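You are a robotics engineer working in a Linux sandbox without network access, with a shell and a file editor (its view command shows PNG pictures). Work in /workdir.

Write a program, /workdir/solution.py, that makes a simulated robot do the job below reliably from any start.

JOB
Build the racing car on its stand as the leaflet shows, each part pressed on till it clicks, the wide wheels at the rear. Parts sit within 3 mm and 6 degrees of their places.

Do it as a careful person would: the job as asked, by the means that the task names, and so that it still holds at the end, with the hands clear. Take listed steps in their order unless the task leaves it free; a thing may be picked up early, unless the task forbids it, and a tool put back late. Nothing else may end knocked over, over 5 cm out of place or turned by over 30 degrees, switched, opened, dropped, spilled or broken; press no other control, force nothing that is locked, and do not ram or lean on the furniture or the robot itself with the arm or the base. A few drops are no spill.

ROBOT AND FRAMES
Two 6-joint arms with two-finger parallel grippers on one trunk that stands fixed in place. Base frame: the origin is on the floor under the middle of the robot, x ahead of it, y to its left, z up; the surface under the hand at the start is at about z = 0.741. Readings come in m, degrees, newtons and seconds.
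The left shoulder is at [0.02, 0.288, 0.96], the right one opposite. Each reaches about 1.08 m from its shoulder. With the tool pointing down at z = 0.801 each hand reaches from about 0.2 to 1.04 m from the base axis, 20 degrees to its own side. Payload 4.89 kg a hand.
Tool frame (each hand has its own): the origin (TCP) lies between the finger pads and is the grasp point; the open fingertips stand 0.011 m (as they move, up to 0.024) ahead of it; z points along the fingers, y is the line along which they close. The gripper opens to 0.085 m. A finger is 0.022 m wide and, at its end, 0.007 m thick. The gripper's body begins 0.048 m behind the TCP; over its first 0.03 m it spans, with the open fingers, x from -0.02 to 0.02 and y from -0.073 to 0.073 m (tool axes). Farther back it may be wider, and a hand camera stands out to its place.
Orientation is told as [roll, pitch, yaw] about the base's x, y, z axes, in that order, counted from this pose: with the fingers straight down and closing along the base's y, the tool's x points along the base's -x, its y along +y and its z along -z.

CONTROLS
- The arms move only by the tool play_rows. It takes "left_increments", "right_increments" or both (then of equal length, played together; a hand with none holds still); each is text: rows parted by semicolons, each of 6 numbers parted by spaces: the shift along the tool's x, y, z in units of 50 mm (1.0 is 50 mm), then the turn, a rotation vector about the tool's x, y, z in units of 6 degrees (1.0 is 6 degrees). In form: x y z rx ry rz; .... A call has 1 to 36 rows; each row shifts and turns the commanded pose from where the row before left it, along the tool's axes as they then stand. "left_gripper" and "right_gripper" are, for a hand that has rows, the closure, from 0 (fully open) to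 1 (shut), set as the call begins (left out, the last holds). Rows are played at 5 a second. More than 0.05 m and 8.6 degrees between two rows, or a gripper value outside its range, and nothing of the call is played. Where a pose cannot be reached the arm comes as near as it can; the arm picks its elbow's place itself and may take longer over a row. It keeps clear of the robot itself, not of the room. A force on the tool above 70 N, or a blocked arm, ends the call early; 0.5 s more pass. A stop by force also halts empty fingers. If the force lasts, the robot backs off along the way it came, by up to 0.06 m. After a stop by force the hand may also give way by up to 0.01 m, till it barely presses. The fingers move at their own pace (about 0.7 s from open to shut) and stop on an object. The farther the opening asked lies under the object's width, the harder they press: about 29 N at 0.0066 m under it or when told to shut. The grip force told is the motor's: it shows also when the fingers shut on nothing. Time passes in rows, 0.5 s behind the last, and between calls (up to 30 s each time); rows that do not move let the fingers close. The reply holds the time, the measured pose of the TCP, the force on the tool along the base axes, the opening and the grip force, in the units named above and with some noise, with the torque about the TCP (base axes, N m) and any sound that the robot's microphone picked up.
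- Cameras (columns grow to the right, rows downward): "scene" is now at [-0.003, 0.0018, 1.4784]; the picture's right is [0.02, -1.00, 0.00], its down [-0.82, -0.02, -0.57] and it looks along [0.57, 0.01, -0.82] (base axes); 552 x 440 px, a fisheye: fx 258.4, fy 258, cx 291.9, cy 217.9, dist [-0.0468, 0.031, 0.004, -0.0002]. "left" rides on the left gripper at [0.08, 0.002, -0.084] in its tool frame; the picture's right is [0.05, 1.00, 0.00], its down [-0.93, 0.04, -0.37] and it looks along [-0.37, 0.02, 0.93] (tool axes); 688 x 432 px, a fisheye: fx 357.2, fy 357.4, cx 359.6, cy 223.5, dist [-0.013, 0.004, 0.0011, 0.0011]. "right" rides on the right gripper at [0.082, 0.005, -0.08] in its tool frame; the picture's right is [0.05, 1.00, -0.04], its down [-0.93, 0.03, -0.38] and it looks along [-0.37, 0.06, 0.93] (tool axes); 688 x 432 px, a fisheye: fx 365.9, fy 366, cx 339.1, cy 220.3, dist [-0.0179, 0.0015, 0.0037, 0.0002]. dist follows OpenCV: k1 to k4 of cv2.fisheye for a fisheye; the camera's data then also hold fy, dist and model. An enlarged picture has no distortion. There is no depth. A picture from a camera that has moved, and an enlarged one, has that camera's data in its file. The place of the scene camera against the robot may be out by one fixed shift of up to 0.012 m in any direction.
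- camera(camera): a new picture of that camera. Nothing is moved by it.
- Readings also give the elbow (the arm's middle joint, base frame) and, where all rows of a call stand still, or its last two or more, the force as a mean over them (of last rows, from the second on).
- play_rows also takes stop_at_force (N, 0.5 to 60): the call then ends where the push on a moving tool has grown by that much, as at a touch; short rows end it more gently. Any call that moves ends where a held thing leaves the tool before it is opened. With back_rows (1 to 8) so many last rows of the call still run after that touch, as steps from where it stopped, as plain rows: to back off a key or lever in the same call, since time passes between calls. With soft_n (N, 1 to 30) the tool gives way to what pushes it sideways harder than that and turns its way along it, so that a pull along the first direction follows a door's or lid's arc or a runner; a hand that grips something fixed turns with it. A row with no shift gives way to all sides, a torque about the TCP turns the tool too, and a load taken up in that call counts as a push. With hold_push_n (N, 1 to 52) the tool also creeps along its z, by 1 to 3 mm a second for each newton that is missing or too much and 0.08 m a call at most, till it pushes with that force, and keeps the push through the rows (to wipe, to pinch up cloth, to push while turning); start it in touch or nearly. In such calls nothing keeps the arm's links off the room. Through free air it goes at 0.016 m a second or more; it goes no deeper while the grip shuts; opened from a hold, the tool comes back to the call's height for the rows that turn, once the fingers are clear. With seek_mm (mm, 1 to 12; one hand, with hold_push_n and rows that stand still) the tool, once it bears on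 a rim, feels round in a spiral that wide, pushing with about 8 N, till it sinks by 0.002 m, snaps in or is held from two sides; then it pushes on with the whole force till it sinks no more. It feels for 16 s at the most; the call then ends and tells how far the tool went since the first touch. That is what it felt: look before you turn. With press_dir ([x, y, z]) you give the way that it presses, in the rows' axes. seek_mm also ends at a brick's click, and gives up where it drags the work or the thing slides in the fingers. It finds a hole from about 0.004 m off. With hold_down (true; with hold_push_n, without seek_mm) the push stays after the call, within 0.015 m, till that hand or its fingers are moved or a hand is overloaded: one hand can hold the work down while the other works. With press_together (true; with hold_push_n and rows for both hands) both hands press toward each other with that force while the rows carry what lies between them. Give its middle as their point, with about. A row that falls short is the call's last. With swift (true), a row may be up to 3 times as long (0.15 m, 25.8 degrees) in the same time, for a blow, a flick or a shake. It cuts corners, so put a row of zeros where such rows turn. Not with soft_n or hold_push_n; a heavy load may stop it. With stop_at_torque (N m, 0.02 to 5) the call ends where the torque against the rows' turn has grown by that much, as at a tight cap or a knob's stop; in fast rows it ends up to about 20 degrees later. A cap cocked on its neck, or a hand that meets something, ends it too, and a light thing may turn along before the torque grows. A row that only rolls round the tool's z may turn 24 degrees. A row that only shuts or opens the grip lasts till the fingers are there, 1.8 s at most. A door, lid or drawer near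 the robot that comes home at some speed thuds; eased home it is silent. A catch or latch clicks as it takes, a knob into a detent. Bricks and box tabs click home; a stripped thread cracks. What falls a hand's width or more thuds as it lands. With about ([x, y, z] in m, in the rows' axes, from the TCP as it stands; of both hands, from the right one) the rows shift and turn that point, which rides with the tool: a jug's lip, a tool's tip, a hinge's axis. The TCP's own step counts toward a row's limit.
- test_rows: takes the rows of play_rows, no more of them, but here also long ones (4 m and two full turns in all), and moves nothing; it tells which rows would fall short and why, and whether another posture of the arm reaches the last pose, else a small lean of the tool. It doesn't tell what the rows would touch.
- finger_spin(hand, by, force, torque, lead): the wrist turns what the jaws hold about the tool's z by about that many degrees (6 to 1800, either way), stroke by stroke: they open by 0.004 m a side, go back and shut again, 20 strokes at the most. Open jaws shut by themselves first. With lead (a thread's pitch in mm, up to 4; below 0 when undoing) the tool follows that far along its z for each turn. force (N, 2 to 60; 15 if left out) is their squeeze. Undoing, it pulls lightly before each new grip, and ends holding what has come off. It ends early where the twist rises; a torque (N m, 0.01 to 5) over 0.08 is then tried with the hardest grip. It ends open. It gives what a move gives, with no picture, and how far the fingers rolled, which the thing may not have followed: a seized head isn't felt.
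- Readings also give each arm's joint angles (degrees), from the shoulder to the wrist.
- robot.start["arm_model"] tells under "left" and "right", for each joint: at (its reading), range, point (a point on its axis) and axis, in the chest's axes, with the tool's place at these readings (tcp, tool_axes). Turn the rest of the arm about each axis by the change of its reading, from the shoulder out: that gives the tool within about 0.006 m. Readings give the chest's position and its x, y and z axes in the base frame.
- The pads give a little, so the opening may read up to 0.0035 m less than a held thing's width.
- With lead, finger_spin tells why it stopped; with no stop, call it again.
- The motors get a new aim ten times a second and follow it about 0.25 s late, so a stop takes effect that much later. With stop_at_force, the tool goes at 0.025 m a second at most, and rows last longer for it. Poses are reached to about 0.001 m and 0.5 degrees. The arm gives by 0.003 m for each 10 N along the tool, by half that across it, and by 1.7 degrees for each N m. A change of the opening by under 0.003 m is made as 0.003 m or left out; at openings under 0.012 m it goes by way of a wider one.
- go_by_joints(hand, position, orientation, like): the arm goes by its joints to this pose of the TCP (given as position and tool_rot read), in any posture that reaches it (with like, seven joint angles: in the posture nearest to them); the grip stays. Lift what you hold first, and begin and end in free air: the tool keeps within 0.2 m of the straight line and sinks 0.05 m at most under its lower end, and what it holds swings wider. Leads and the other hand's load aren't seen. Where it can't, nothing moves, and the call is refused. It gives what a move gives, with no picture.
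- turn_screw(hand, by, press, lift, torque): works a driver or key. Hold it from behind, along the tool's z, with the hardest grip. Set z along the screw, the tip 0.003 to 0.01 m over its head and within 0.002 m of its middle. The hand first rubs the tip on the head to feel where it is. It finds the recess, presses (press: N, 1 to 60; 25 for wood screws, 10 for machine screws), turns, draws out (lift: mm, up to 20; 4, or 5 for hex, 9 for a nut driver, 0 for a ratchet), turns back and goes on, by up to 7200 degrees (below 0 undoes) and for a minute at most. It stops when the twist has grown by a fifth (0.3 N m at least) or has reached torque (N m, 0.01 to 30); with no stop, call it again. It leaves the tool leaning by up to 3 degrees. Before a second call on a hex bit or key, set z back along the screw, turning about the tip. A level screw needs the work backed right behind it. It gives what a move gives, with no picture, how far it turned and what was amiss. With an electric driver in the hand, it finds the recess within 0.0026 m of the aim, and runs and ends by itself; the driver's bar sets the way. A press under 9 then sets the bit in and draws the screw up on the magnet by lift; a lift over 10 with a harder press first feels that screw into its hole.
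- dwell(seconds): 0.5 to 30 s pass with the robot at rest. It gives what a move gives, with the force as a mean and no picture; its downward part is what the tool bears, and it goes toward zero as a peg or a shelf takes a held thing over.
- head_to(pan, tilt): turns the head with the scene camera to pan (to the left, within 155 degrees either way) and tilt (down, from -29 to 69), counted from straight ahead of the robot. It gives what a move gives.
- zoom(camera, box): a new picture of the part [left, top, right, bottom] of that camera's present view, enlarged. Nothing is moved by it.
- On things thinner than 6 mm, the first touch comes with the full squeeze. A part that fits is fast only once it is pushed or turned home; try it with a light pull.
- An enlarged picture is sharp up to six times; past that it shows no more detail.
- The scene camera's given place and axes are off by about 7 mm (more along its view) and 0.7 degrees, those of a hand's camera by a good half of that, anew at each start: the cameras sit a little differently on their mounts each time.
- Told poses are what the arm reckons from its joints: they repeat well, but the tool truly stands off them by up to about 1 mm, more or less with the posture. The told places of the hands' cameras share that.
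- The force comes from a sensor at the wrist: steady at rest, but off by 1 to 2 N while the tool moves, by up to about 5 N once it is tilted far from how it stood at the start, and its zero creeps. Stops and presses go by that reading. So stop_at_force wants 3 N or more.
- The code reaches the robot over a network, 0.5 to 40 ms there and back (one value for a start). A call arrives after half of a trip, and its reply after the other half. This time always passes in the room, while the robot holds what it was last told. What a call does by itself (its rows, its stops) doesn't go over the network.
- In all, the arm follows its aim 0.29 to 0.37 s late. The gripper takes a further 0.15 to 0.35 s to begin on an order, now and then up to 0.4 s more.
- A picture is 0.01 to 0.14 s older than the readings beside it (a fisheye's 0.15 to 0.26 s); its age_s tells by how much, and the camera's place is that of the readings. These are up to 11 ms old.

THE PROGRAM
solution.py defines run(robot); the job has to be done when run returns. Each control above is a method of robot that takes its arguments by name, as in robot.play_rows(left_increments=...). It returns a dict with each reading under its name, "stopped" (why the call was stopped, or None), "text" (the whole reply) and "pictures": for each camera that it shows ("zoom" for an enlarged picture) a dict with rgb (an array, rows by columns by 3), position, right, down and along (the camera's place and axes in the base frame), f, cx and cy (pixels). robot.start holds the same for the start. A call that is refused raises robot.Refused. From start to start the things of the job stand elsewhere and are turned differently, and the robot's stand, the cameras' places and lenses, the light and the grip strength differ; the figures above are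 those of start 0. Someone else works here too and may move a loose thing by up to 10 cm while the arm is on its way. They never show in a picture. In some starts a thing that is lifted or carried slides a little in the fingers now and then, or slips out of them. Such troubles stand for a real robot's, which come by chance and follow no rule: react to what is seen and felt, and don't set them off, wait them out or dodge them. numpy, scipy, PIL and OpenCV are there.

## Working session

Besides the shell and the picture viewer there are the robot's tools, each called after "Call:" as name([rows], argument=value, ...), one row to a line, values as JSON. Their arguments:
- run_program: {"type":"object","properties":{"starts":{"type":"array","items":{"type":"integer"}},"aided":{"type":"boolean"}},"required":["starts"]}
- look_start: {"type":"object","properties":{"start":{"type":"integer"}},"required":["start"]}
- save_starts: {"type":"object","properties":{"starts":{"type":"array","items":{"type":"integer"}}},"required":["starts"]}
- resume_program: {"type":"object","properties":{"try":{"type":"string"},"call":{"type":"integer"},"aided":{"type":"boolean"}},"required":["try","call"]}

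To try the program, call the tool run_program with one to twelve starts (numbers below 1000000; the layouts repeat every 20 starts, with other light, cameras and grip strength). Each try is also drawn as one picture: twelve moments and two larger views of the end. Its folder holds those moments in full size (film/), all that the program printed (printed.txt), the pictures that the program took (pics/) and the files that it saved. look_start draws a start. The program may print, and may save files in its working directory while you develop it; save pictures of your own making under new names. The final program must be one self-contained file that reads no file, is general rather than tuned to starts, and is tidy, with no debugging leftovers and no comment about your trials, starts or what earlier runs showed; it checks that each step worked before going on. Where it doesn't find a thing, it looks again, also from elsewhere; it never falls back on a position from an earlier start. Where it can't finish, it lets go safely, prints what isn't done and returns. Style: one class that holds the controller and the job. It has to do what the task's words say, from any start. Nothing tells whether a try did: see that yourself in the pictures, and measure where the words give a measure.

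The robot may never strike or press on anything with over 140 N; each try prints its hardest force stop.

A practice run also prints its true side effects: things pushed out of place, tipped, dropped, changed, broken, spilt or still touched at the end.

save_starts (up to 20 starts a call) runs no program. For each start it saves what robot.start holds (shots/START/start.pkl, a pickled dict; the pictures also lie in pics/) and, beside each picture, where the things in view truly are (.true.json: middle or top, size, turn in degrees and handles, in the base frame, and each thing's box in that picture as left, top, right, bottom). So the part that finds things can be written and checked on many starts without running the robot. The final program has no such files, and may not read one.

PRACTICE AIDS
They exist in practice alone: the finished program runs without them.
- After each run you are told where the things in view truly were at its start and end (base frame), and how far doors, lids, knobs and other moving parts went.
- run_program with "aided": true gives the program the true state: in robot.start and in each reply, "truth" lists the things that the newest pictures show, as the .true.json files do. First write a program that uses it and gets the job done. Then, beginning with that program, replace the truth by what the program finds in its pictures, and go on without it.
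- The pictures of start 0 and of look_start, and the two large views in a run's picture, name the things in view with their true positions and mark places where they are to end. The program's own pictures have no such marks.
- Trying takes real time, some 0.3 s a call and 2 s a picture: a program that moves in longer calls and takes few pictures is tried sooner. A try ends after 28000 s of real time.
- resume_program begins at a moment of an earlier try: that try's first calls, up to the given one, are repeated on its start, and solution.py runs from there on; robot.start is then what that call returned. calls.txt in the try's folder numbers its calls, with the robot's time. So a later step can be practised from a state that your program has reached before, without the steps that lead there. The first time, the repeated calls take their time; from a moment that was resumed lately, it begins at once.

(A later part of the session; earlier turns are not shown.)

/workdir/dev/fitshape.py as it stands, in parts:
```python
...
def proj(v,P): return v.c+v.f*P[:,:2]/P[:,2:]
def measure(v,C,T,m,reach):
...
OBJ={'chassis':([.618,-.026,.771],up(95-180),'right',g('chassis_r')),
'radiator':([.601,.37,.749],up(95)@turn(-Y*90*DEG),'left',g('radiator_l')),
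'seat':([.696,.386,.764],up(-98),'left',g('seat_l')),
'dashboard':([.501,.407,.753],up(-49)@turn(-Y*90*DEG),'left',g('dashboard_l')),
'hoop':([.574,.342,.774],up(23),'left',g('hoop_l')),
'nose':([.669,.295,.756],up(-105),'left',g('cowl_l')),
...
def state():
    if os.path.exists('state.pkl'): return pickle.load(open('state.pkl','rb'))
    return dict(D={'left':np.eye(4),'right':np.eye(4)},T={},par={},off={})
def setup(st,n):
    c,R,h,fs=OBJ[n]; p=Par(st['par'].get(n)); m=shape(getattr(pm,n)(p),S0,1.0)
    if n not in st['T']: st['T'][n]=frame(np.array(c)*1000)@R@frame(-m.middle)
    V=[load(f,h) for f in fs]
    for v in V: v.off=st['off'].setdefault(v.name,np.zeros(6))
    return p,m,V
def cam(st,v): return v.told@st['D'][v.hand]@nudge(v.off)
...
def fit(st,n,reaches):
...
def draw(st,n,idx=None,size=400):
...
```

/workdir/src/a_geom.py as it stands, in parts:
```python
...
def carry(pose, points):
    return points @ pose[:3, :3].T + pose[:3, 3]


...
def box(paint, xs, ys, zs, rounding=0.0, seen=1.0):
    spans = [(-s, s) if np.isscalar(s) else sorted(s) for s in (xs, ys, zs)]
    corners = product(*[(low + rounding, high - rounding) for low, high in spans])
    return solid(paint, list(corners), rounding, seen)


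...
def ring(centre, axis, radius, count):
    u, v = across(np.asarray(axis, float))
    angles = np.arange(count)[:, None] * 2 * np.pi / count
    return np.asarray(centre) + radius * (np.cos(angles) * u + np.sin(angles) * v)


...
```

View /workdir/pics/m.png

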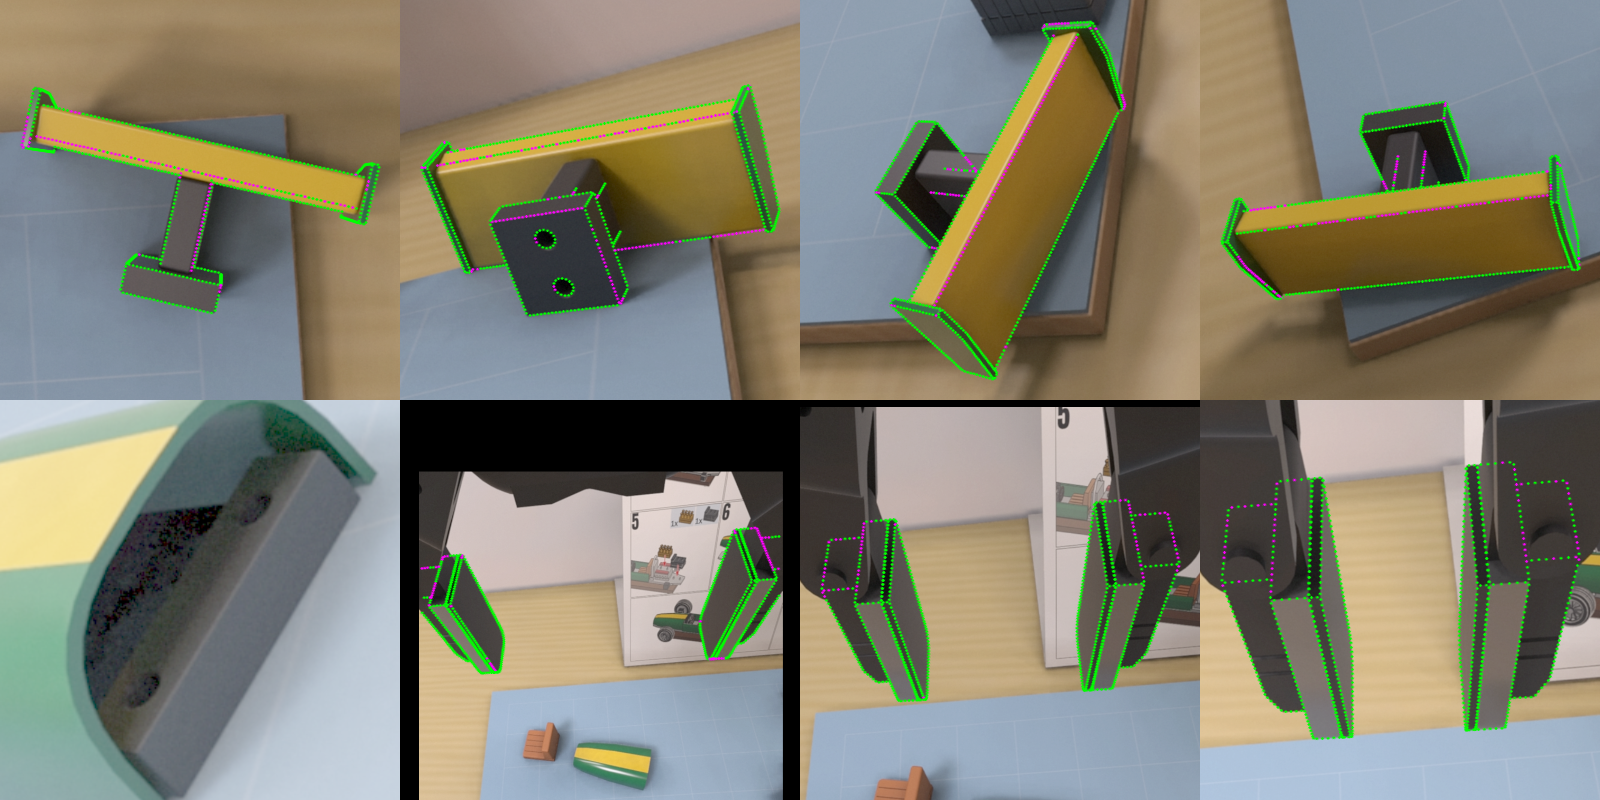

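```bash
cd /workdir/dev; export OMP_NUM_THREADS=1 OPENBLAS_NUM_THREADS=1; python3 - <<'E'
from fitshape import *
st=state()
st['par']['wing']=dict(q0=-4,q1=8,q2=-4,q3=8,w0=-15,w1=15,w0a=35,w0b=41,w1a=36,w1b=43); OBJ['wing'][3].pop(2)
fit(st,'wing',[1,1,1,.7,.7,.5,.5,.4,.4])
ims=draw(st,'wing'); ims=ims[1:3]+ims[-2:]
def show(n,i,pts,c,k):
    p,m,V=setup(st,n); v=V[i]; M=inv(cam(st,v))@st['T'][n]
    im=(255*(v.rgb[:,:,::-1]/255.)**.45).astype(np.uint8); c=proj(v,carry(M,np.array([c])))[0]; A=np.c_[-np.eye(2)*k,200+k*c]; im=cv2.warpAffine(im,A,(400,400),flags=cv2.INTER_CUBIC)
    for u in proj(v,carry(M,pts))@A[:,:2].T+A[:,2]: cv2.circle(im,tuple(np.round(u*16).astype(int)),10,(0,0,255),-1,cv2.LINE_AA,4)
    ims.append(im)
show('nose',1,np.vstack([ring([0,s*14,8],Z,2.6,12) for s in(-1,1)]+[box('',6,23,(0,8)).points]),[0,0,8.],1.5)
for x in(-84,106): show('chassis',1,np.vstack([ring([x,54,42],Y,3.4,12),box('',(x-8,x+8),(39,54),(34,50)).points]),[x,54,42.],5)
show('hoop',1,np.array([[0,0,0.]]),[0,0,30.],.8)
cv2.imwrite('../pics/m.png',np.vstack([np.hstack(ims[i:i+4]) for i in(0,4)]))
E
```

```text
wing res 0.062 x=14.02 y=12.94 z0=7.90 q0=-5.83 qy=3.02 q1=7.45 q2=-4.89 q3=7.36 w0=-16.37 w0a=34.64 w0b=40.65 w1=15.53 w1a=36.49 w1b=43.12 ey0=44.14 ey1=45.95 e0=-16.83 e0a=32.06 e0b=42.79 e1=17.76 e1a=32.18 e1b=47.91 e2=6.11 e2b=47.82 h0=-6.82 hr=2.62 h1=7.22
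```

View /workdir/pics/m.png

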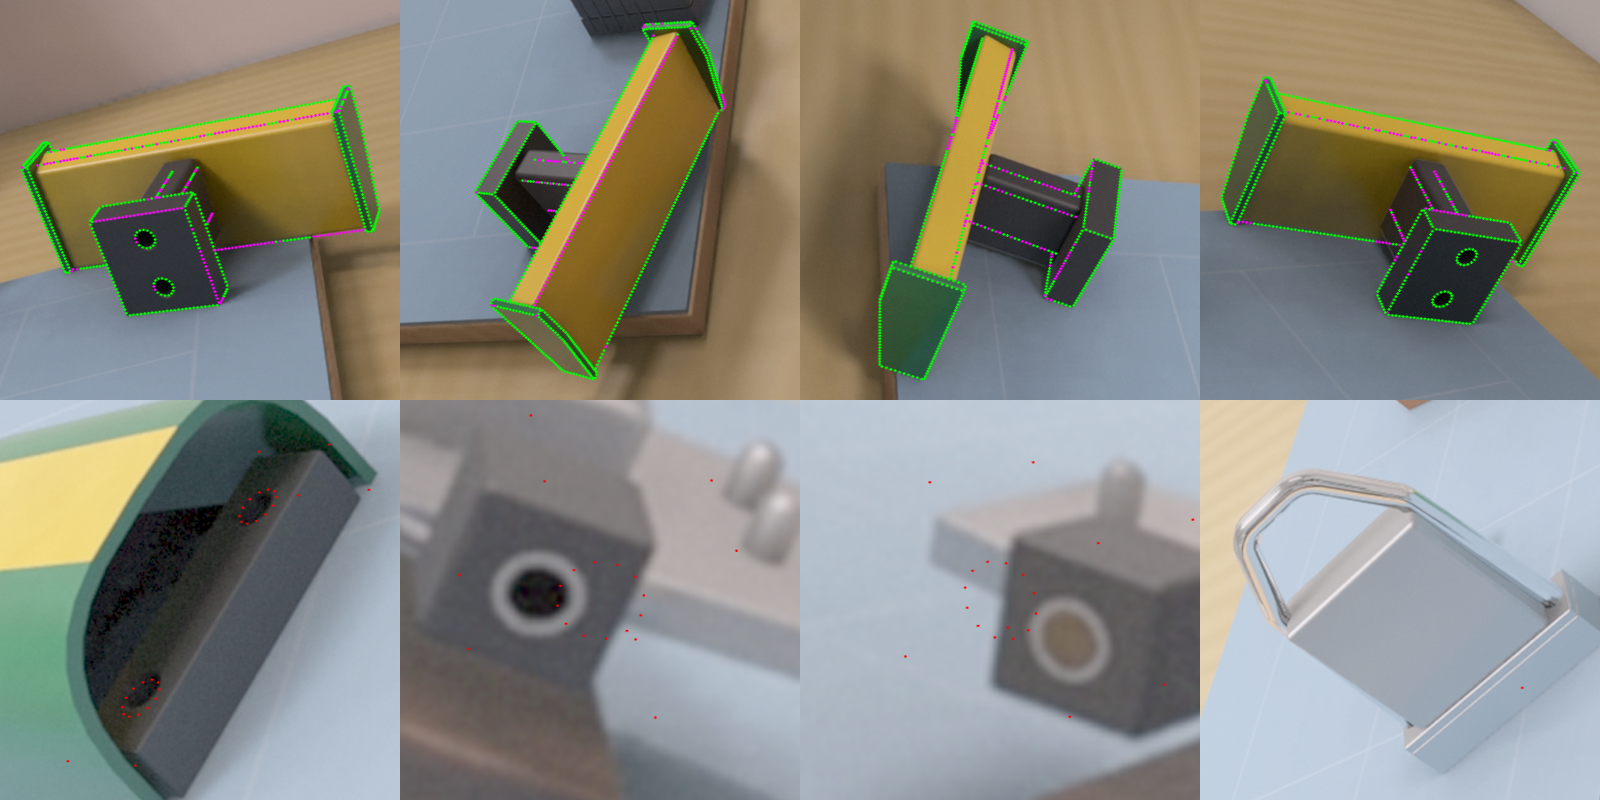

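```bash
cd /workdir/dev; export OMP_NUM_THREADS=1 OPENBLAS_NUM_THREADS=1; head -3 ../runs/007_start3/printed.txt; grep '^chassis' ../runs/007_start3/printed.txt | head -7; python3 - <<'E'
from fitshape import *
st=state()
for n in ('chassis','engine','seat'):
  p,m,V=setup(st,n)
  for v in V:
    r=measure(v,cam(st,v),st['T'][n],m,1); print(v.name[-14:],v.f,v.c,np.round(v.off*[1,1,1,57,57,57],2),np.round(np.median(abs(r.d)),3))
st['par']['wing']=dict(q0=-10,q1=10,q2=-10,q3=10,w0=-16,w1=15.5,w0a=35,w0b=41,w1a=36,w1b=43); OBJ['wing'][3].pop(2)
fit(st,'wing',[1,1,1,.7,.7,.5,.5,.4,.4])
cv2.imwrite('../pics/m.png',np.hstack(draw(st,'chassis',[1,4],700)))
E
```

```text
chassis 0 [-0.   0.   0.2  0.   0.1 -0. ] 1 51 [24.9, 49.3, 0.0, 50.8, 78.7, 92.9, -1.2]
engine 0 [ 0.5 -0.3 -0.4 -0.1 -0.2 -0.2] -47 30 [16.8, 61.9, 0.0, 30.2, 77.4, 73.8, 47.1]
block 0 [0.3 0.5 0.3 0.1 0.1 0. ] 1 83 [0.3, 32.6, 0.0, 82.5, 93.6, 92.0, -1.2]
chassis 0 [-0.   0.   0.2  0.   0.1 -0. ] 1 51 [24.9, 49.3, 0.0, 50.8, 78.7, 92.9, -1.2]
chassis 1 [-0.2  0.9  0.8  0.3  0.1  0.1] -7 131 [44.1, 27.3, 0.0, 130.9, 196.5, 123.8, 7.6]
chassis 2 [ 0.2  0.3 -0.4 -0.   0.  -0.3] 47 115 [-10.0, 23.4, 0.0, 115.0, 124.9, 41.2, -47.0]
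chassis 3 [0.7 0.5 0.4 0.2 0.2 0.1] 57 28 [11.9, 65.6, 0.0, 28.0, 54.0, 71.3, -56.5]
chassis 4 [-0.4  0.2 -0.1  0.1  0.1 -0.1] 115 26 [28.3, 63.3, 0.0, 26.9, 63.2, 98.8, -115.3]
chassis 5 [-1.3  0.2 -0.2  0.1 -0.1 -0.1] 126 49 [43.3, 56.7, 0.0, 49.3, 80.0, 127.3, -126.5]
chassis 6 [-1.1 -0.1 -0.8 -0.4  0.2  0.2] -95 67 [49.9, 45.8, 0.0, 67.1, 93.4, 129.7, 94.4]
chassis_r0.pkl 423.3 [344.8 344.5] [-0.21  0.21 -0.07  0.02  0.03  0.02] 0.177
chassis_r1.pkl 564.9 [343.6 344.6] [ 0.03  0.05  0.12 -0.03 -0.02  0.05] 0.274
chassis_r2.pkl 567.0 [347.4 345.9] [-0.13 -0.03 -0.08  0.03 -0.   -0.02] 0.18
chassis_r3.pkl 422.1 [344.8 341.1] [ 0.05  0.02 -0.12  0.05  0.    0.03] 0.229
chassis_r4.pkl 422.3 [344.8 345.7] [ 0.07  0.02  0.39  0.   -0.    0.04] 0.147
chassis_r5.pkl 420.8 [344.8 350.5] [-0.16  0.07  0.   -0.   -0.    0.03] 0.166
chassis_r6.pkl 567.0 [347.4 345.9] [-0.02  0.14 -0.27 -0.01  0.05  0.  ] 0.192
/engine_r0.pkl 1822.4 [346.3 348.3] [-0.09 -0.01 -0.61 -0.   -0.    0.  ] 0.065
/engine_r1.pkl 2274.6 [353.5 338.8] [ 0.13 -0.01  0.24  0.01  0.01  0.  ] 0.087
/engine_r2.pkl 2298.4 [350.  339.3] [ 0.02 -0.07 -0.06  0.01  0.    0.01] 0.054
/engine_r3.pkl 1822.4 [340.2 354. ] [-0.05 -0.15  0.2   0.   -0.01 -0.01] 0.056
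/engine_r6.pkl 2298.4 [336.2 345.9] [-0.03 -0.18  0.11 -0.   -0.    0.  ] 0.108
t3/seat_l0.pkl 1824.6 [349.6 354.5] [ 0.02  0.23  0.07 -0.01  0.   -0.  ] 0.024
t3/seat_l2.pkl 2278.0 [351.  343.9] [ 0.24  0.36 -0.27 -0.02  0.02  0.01] 0.053
t3/seat_l3.pkl 1824.6 [344.6 346.3] [-0.04  0.07  0.14 -0.   -0.01  0.  ] 0.057
t3/seat_l4.pkl 1824.6 [339.  346.3] [-0.12 -0.16  0.05  0.   -0.01  0.  ] 0.038
t3/seat_l5.pkl 1824.6 [344.6 346.3] [-0.01 -0.14  0.38  0.01  0.   -0.01] 0.092
t3/seat_l6.pkl 2278.0 [344.9 350.5] [-0.13 -0.06 -0.27 -0.   -0.01  0.  ] 0.073
wing res 0.057 x=14.01 y=12.94 z0=7.91 q0=-9.80 qy=4.13 q1=10.52 q2=-10.08 q3=10.31 w0=-16.35 w0a=34.63 w0b=40.68 w1=15.56 w1a=36.56 w1b=43.11 ey0=44.14 ey1=45.94 e0=-16.82 e0a=32.05 e0b=42.80 e1=17.76 e1a=32.17 e1b=47.90 e2=6.16 e2b=47.81 h0=-6.80 hr=2.62 h1=7.24
```

View /workdir/pics/m.png

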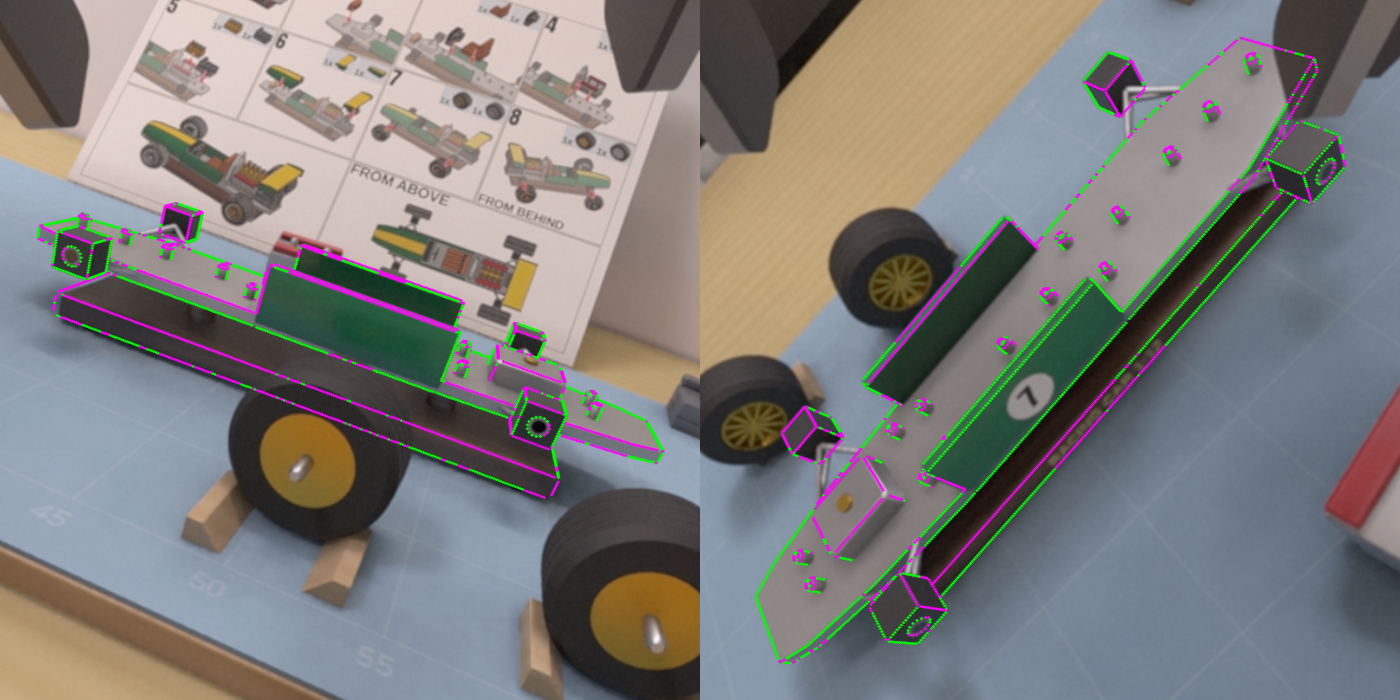

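```bash
cd /workdir; ls; ls src dev runs; cat src/a_geom.py; cat src/d_arm.py
```

```text
dev
pics
runs
shots
solution.py
src
start0
dev:
base.py
fitshape.py
mini.py
mont.py
pm.py
rect.py
state.pkl
truth.py

runs:
002_start0
003_start0
004_start0
006_start0
007_start3

src:
a_geom.py
d_arm.py
"""Builds the racing car kit on its stand.

Lengths are in millimetres, angles in radians, and poses are 4 x 4 matrices.
Every thing is known as a set of convex solids. Their edges are matched to the
pictures to find its pose, and their surfaces keep the hands clear of it.
"""
from functools import lru_cache
from itertools import product
from types import SimpleNamespace as Record

import cv2
import numpy as np
from numpy.lib.stride_tricks import sliding_window_view
from numpy.linalg import inv, norm
from scipy.spatial import ConvexHull
from scipy.spatial.transform import Rotation

X, Y, Z = np.eye(3)
DEG = np.pi / 180


# ---------------------------------------------------------------- poses

def unit(v):
    v = np.asarray(v, float)
    return v / np.maximum(norm(v, axis=-1, keepdims=True), 1e-12)


def frame(place=(0, 0, 0), axes=np.eye(3)):
    pose = np.eye(4)
    pose[:3, :3], pose[:3, 3] = axes, place
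    return pose


def turn(vector):
    return frame(axes=cv2.Rodrigues(np.asarray(vector, float))[0])


def turn_of(pose):
    return Rotation.from_matrix(pose[:3, :3]).as_rotvec()


def carry(pose, points):
    return points @ pose[:3, :3].T + pose[:3, 3]


def nudge(step):
    """The pose for six numbers: a shift and a rotation vector."""
    return frame(step[:3]) @ turn(step[3:6])


def step_of(pose):
    return np.r_[pose[:3, 3], turn_of(pose)]


def heading(angle):
    return np.array([np.cos(angle), np.sin(angle), 0.0])


def across(axis):
    """Two unit vectors square to the axis and to each other."""
    first = unit(np.cross(Y if abs(axis[1]) < 0.9 * norm(axis) else Z, axis))
    return first, np.cross(unit(axis), first)


# ---------------------------------------------------------------- shapes

def solid(paint, points, rounding=0.0, seen=1.0):
    """The hull of the points, grown by the rounding; seen weighs its edges."""
    return Record(paint=paint, points=np.array(points, float), rounding=rounding, seen=seen)


def box(paint, xs, ys, zs, rounding=0.0, seen=1.0):
    spans = [(-s, s) if np.isscalar(s) else sorted(s) for s in (xs, ys, zs)]
    corners = product(*[(low + rounding, high - rounding) for low, high in spans])
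    return solid(paint, list(corners), rounding, seen)


def mirrored(paint, points, rounding=0.0, seen=1.0):
    return solid(paint, [(x, s * y, z) for x, y, z in points for s in (-1, 1)], rounding, seen)


def ring(centre, axis, radius, count):
    u, v = across(np.asarray(axis, float))
    angles = np.arange(count)[:, None] * 2 * np.pi / count
    return np.asarray(centre) + radius * (np.cos(angles) * u + np.sin(angles) * v)


def lathed(paint, foot, axis, profile, count=12, seen=1.0):
    rings = [ring(foot + height * axis, axis, radius, count) for radius, height in profile]
    return solid(paint, np.vstack(rings), 0.0, seen)


def rods(paint, path, radius, seen=1.0):
    path = np.array(path, float)
    return [solid(paint, np.vstack([ring(p, b - a, 0.01, 3) for p in (a, b)]), radius, seen)
            for a, b in zip(path, path[1:])]


def facets(piece):
    """A solid's bounding planes, and its edges as ends and face normals."""
    hull = ConvexHull(piece.points)
    edges, bevels = [], []
    for i, neighbours in enumerate(hull.neighbors):
        for k, j in enumerate(neighbours):
            first, second = hull.equations[i, :3], hull.equations[j, :3]
            if i < j and first @ second < 0.99999:
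                a, b = piece.points[np.delete(hull.simplices[i], k)]
                edges.append((a, b, first, second))
                if piece.rounding > 0.6:
                    bevels.append(np.r_[unit(first + second), -unit(first + second) @ a])
    planes = np.unique(np.round(np.vstack([hull.equations] + bevels), 5) + 0.0, axis=0)
    return planes - [0, 0, 0, piece.rounding], edges


def skin(piece, spacing):
    """Evenly spread points on a solid's faces, each with its normal."""
    hull = ConvexHull(piece.points)
    corners = piece.points[hull.simplices]
    sides = corners[:, 1:] - corners[:, :1]
    areas = np.cumsum(norm(np.cross(sides[:, 0], sides[:, 1]), axis=1)) / 2
    order = np.arange(int(areas[-1] / spacing ** 2)) + 0.5
    face = np.searchsorted(areas, order * spacing ** 2)
    share = order[:, None] * [0.7548777, 0.5698403] % 1
    share = np.where(share.sum(1, keepdims=True) > 1, 1 - share, share)
    normals = hull.equations[face, :3]
    points = corners[face, 0] + np.einsum('nk,nkd->nd', share, sides[face])
    return np.hstack([points + piece.rounding * normals, normals])


def shape(pieces, scale=1.0, spacing=1.5):
    """Samples a set of solids for matching, sight lines and clearances."""
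    pieces = [solid(p.paint, p.points * scale, p.rounding * scale, p.seen) for p in pieces]
    planes, lines, faces = [], [], []
    for index, piece in enumerate(pieces):
        bounds, edges = facets(piece)
        planes.append(bounds)
        for a, b, first, second in edges:
            length = norm(b - a)
            if length > 0.45:
                count = max(1, round(length / spacing))
                crease = -0.4 < first @ second < 0.82
                sharp = crease * (1.0 if piece.rounding < 0.6 else 0.15)
                row = np.r_[unit(b - a), first, second, piece.rounding, sharp,
                            piece.seen * length / count, index]
                points = a + (np.arange(count)[:, None] + 0.5) / count * (b - a)
                lines.append(np.hstack([points, np.tile(row, (count, 1))]))
        points = skin(piece, 1.4 * spacing)
        faces.append(np.c_[points, np.full(len(points), index)])
    lines, faces = np.vstack(lines), np.vstack(faces)

    def exposed(points, owner):
        buried = np.zeros(len(points), bool)
        for index, bounds in enumerate(planes):
            buried |= (owner != index) & ((points @ bounds[:, :3].T + bounds[:, 3]).max(1) < 0)
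        return ~buried

    outward = unit(lines[:, 6:9] + lines[:, 9:12])
    rim = lines[:, :3] + lines[:, 12:13] * outward
    keep = exposed(rim + 0.05 * outward, lines[:, 15])
    lines, rim = lines[keep], rim[keep]
    faces = faces[exposed(faces[:, :3] + 0.05 * faces[:, 3:6], faces[:, 6])]
    centres = np.array([(p.points.min(0) + p.points.max(0)) / 2 for p in pieces])
    cloud = np.vstack([rim, faces[:, :3]])
    middle = (cloud.min(0) + cloud.max(0)) / 2
    return Record(
        planes=planes, centres=centres, middle=middle, radius=norm(cloud - middle, axis=1).max(),
        reaches=np.array([norm(p.points - c, axis=1).max() + p.rounding
                          for p, c in zip(pieces, centres)]),
        at=lines[:, :3], tangent=lines[:, 3:6], first=lines[:, 6:9], second=lines[:, 9:12],
        rounding=lines[:, 12], sharp=lines[:, 13], weight=lines[:, 14],
        owner=lines[:, 15].astype(int), rim=rim, cloud=cloud,
        spots=faces[:, :3], normals=faces[:, 3:6], spot_owner=faces[:, 6].astype(int),
        paints=np.array([p.paint for p in pieces]))


def hidden(model, points, eyes, owner=None):
    """Which sight lines from the points to the eyes the model cuts, in its own frame."""
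    rays = eyes - points
    ways = unit(rays)
    ahead = ways @ model.centres.T - np.sum(ways * points, 1)[:, None]
    apart = (np.sum(points ** 2, 1)[:, None] - 2 * points @ model.centres.T
             + np.sum(model.centres ** 2, 1) - np.maximum(ahead, 0) ** 2)
    near = apart < model.reaches ** 2
    if owner is not None:
        near[np.arange(len(points)), owner] = False
    cut = np.zeros(len(points), bool)
    for index in np.flatnonzero(near.any(0)):
        rows = np.flatnonzero(near[:, index] & ~cut)
        planes = model.planes[index]
        height = planes[:, :3] @ points[rows].T + planes[:, 3:] + 0.03
        slope = planes[:, :3] @ rays[rows].T + 1e-9
        when = -height / slope
        enters = np.where(slope < 0, when, 0).max(0, initial=0)
        cut[rows] = enters < np.where(slope > 0, when, 1).min(0, initial=1)
    return cut


def contour(model, eye):
    """Edge samples that face the eye: their numbers, places and weights."""
    rays = eye - model.at
    first = np.einsum('nd,nd->n', rays, model.first) > 0
    second = np.einsum('nd,nd->n', rays, model.second) > 0
    outline = first != second
    weight = model.weight * np.where(outline, 1.0, 0.5 * first * model.sharp)
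    rows = np.flatnonzero(weight > 0)
    side = unit(np.cross(model.tangent[rows], rays[rows]))
    side *= np.sign(np.sum(side * (model.first[rows] + model.second[rows]), 1))[:, None]
    points = np.where(outline[rows, None], model.at[rows] + model.rounding[rows, None] * side,
                      model.rim[rows])
    return rows, points, weight[rows]


# ---------------------------------------------------------------- arms

SIDE = {'left': 1, 'right': -1}
OTHER = {'left': 'right', 'right': 'left'}
UPPER_ARM, FOREARM, WRIST_ASIDE, WRIST_ALONG, TOOL_LENGTH = 425.0, 392.0, 134.0, 100.0, 242.0
TOOL_DOWN = np.diag([-1.0, 1.0, -1.0])


def shoulder(hand):
    return np.array([60.0, 420.0 * SIDE[hand], 960.0])


def wrist_axes(hand, place, way):
    """The wrist's middle, the arm's azimuth and the axis of the last joint but one."""
    wrist = place - TOOL_LENGTH * way
    dx, dy, _ = wrist - shoulder(hand)
    azimuth = np.arctan2(dy, dx) + SIDE[hand] * np.arcsin(min(1, WRIST_ASIDE / np.hypot(dx, dy)))
    return wrist, azimuth, unit(np.cross(way, heading(azimuth + np.pi / 2)))


def posture(hand, pose):
    """How the arm stands with its tool at this pose, and whether it can."""
    way = pose[:3, 2]
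    wrist, azimuth, axis = wrist_axes(hand, pose[:3, 3], way)
    out, aside = heading(azimuth), heading(azimuth + np.pi / 2)
    knuckle = wrist - WRIST_ALONG * axis - shoulder(hand)
    span = np.hypot(knuckle @ out, knuckle[2])
    bend = np.arccos(np.clip((span ** 2 - UPPER_ARM ** 2 - FOREARM ** 2)
                             / (2 * UPPER_ARM * FOREARM), -1, 1))
    lean = (np.arctan2(knuckle @ out, knuckle[2])
            - np.arctan2(FOREARM * np.sin(bend), UPPER_ARM + FOREARM * np.cos(bend)))
    roll = np.arctan2(-axis @ pose[:3, 1], -axis @ pose[:3, 0])
    inward = -SIDE[hand] * aside
    elbow = shoulder(hand) + UPPER_ARM * (np.sin(lean) * out + np.cos(lean) * Z)
    knuckle = knuckle + shoulder(hand)
    chain = [shoulder(hand) + 138 * inward, elbow + 138 * inward, elbow,
             knuckle - 145 * inward, knuckle, wrist, wrist - 25 * way, pose[:3, 3] - 100 * way]
    fine = (18 * DEG < bend < 150 * DEG and -60 * DEG < lean < 100 * DEG
            and abs(way @ aside) < np.sin(66 * DEG) and abs(roll) < 170 * DEG)
    return Record(fine=fine, roll=roll, bend=bend, chain=np.array(chain))


def rolled(hand, place, way, roll):
    """The tool's pose from its place, its direction and the last joint's angle."""
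    back = -wrist_axes(hand, place, way)[2]
    return frame(place, np.array([back, np.cross(way, back), way]).T) @ turn(-roll * Z)


def between(hand, start, goal, stride=45.0):
    """Poses along a straight line that never wind the wrist past its end."""
    rolls = posture(hand, start).roll, posture(hand, goal).roll
    count = max(1, int(np.ceil(norm(goal[:3, 3] - start[:3, 3]) / stride)),
                int(np.ceil(abs(rolls[1] - rolls[0]) / (8 * DEG))))
    while True:
        poses = []
        for share in np.linspace(0, 1, count + 1):
            blend = (1 - share) * start + share * goal
            roll = (1 - share) * rolls[0] + share * rolls[1]
            poses.append(rolled(hand, blend[:3, 3], unit(blend[:3, 2]), roll))
        widest = max(norm(turn_of(inv(a) @ b)) for a, b in zip(poses, poses[1:]))
        if widest < 8.4 * DEG or count > 150:
            return poses[1:]
        count = int(np.ceil(count * widest / (8 * DEG)))


def fingertip(opening):
    """How far the fingertips stand ahead of the TCP."""
    return np.sqrt(57.5 ** 2 - (opening / 2 - 5.7) ** 2) - 33.0
```

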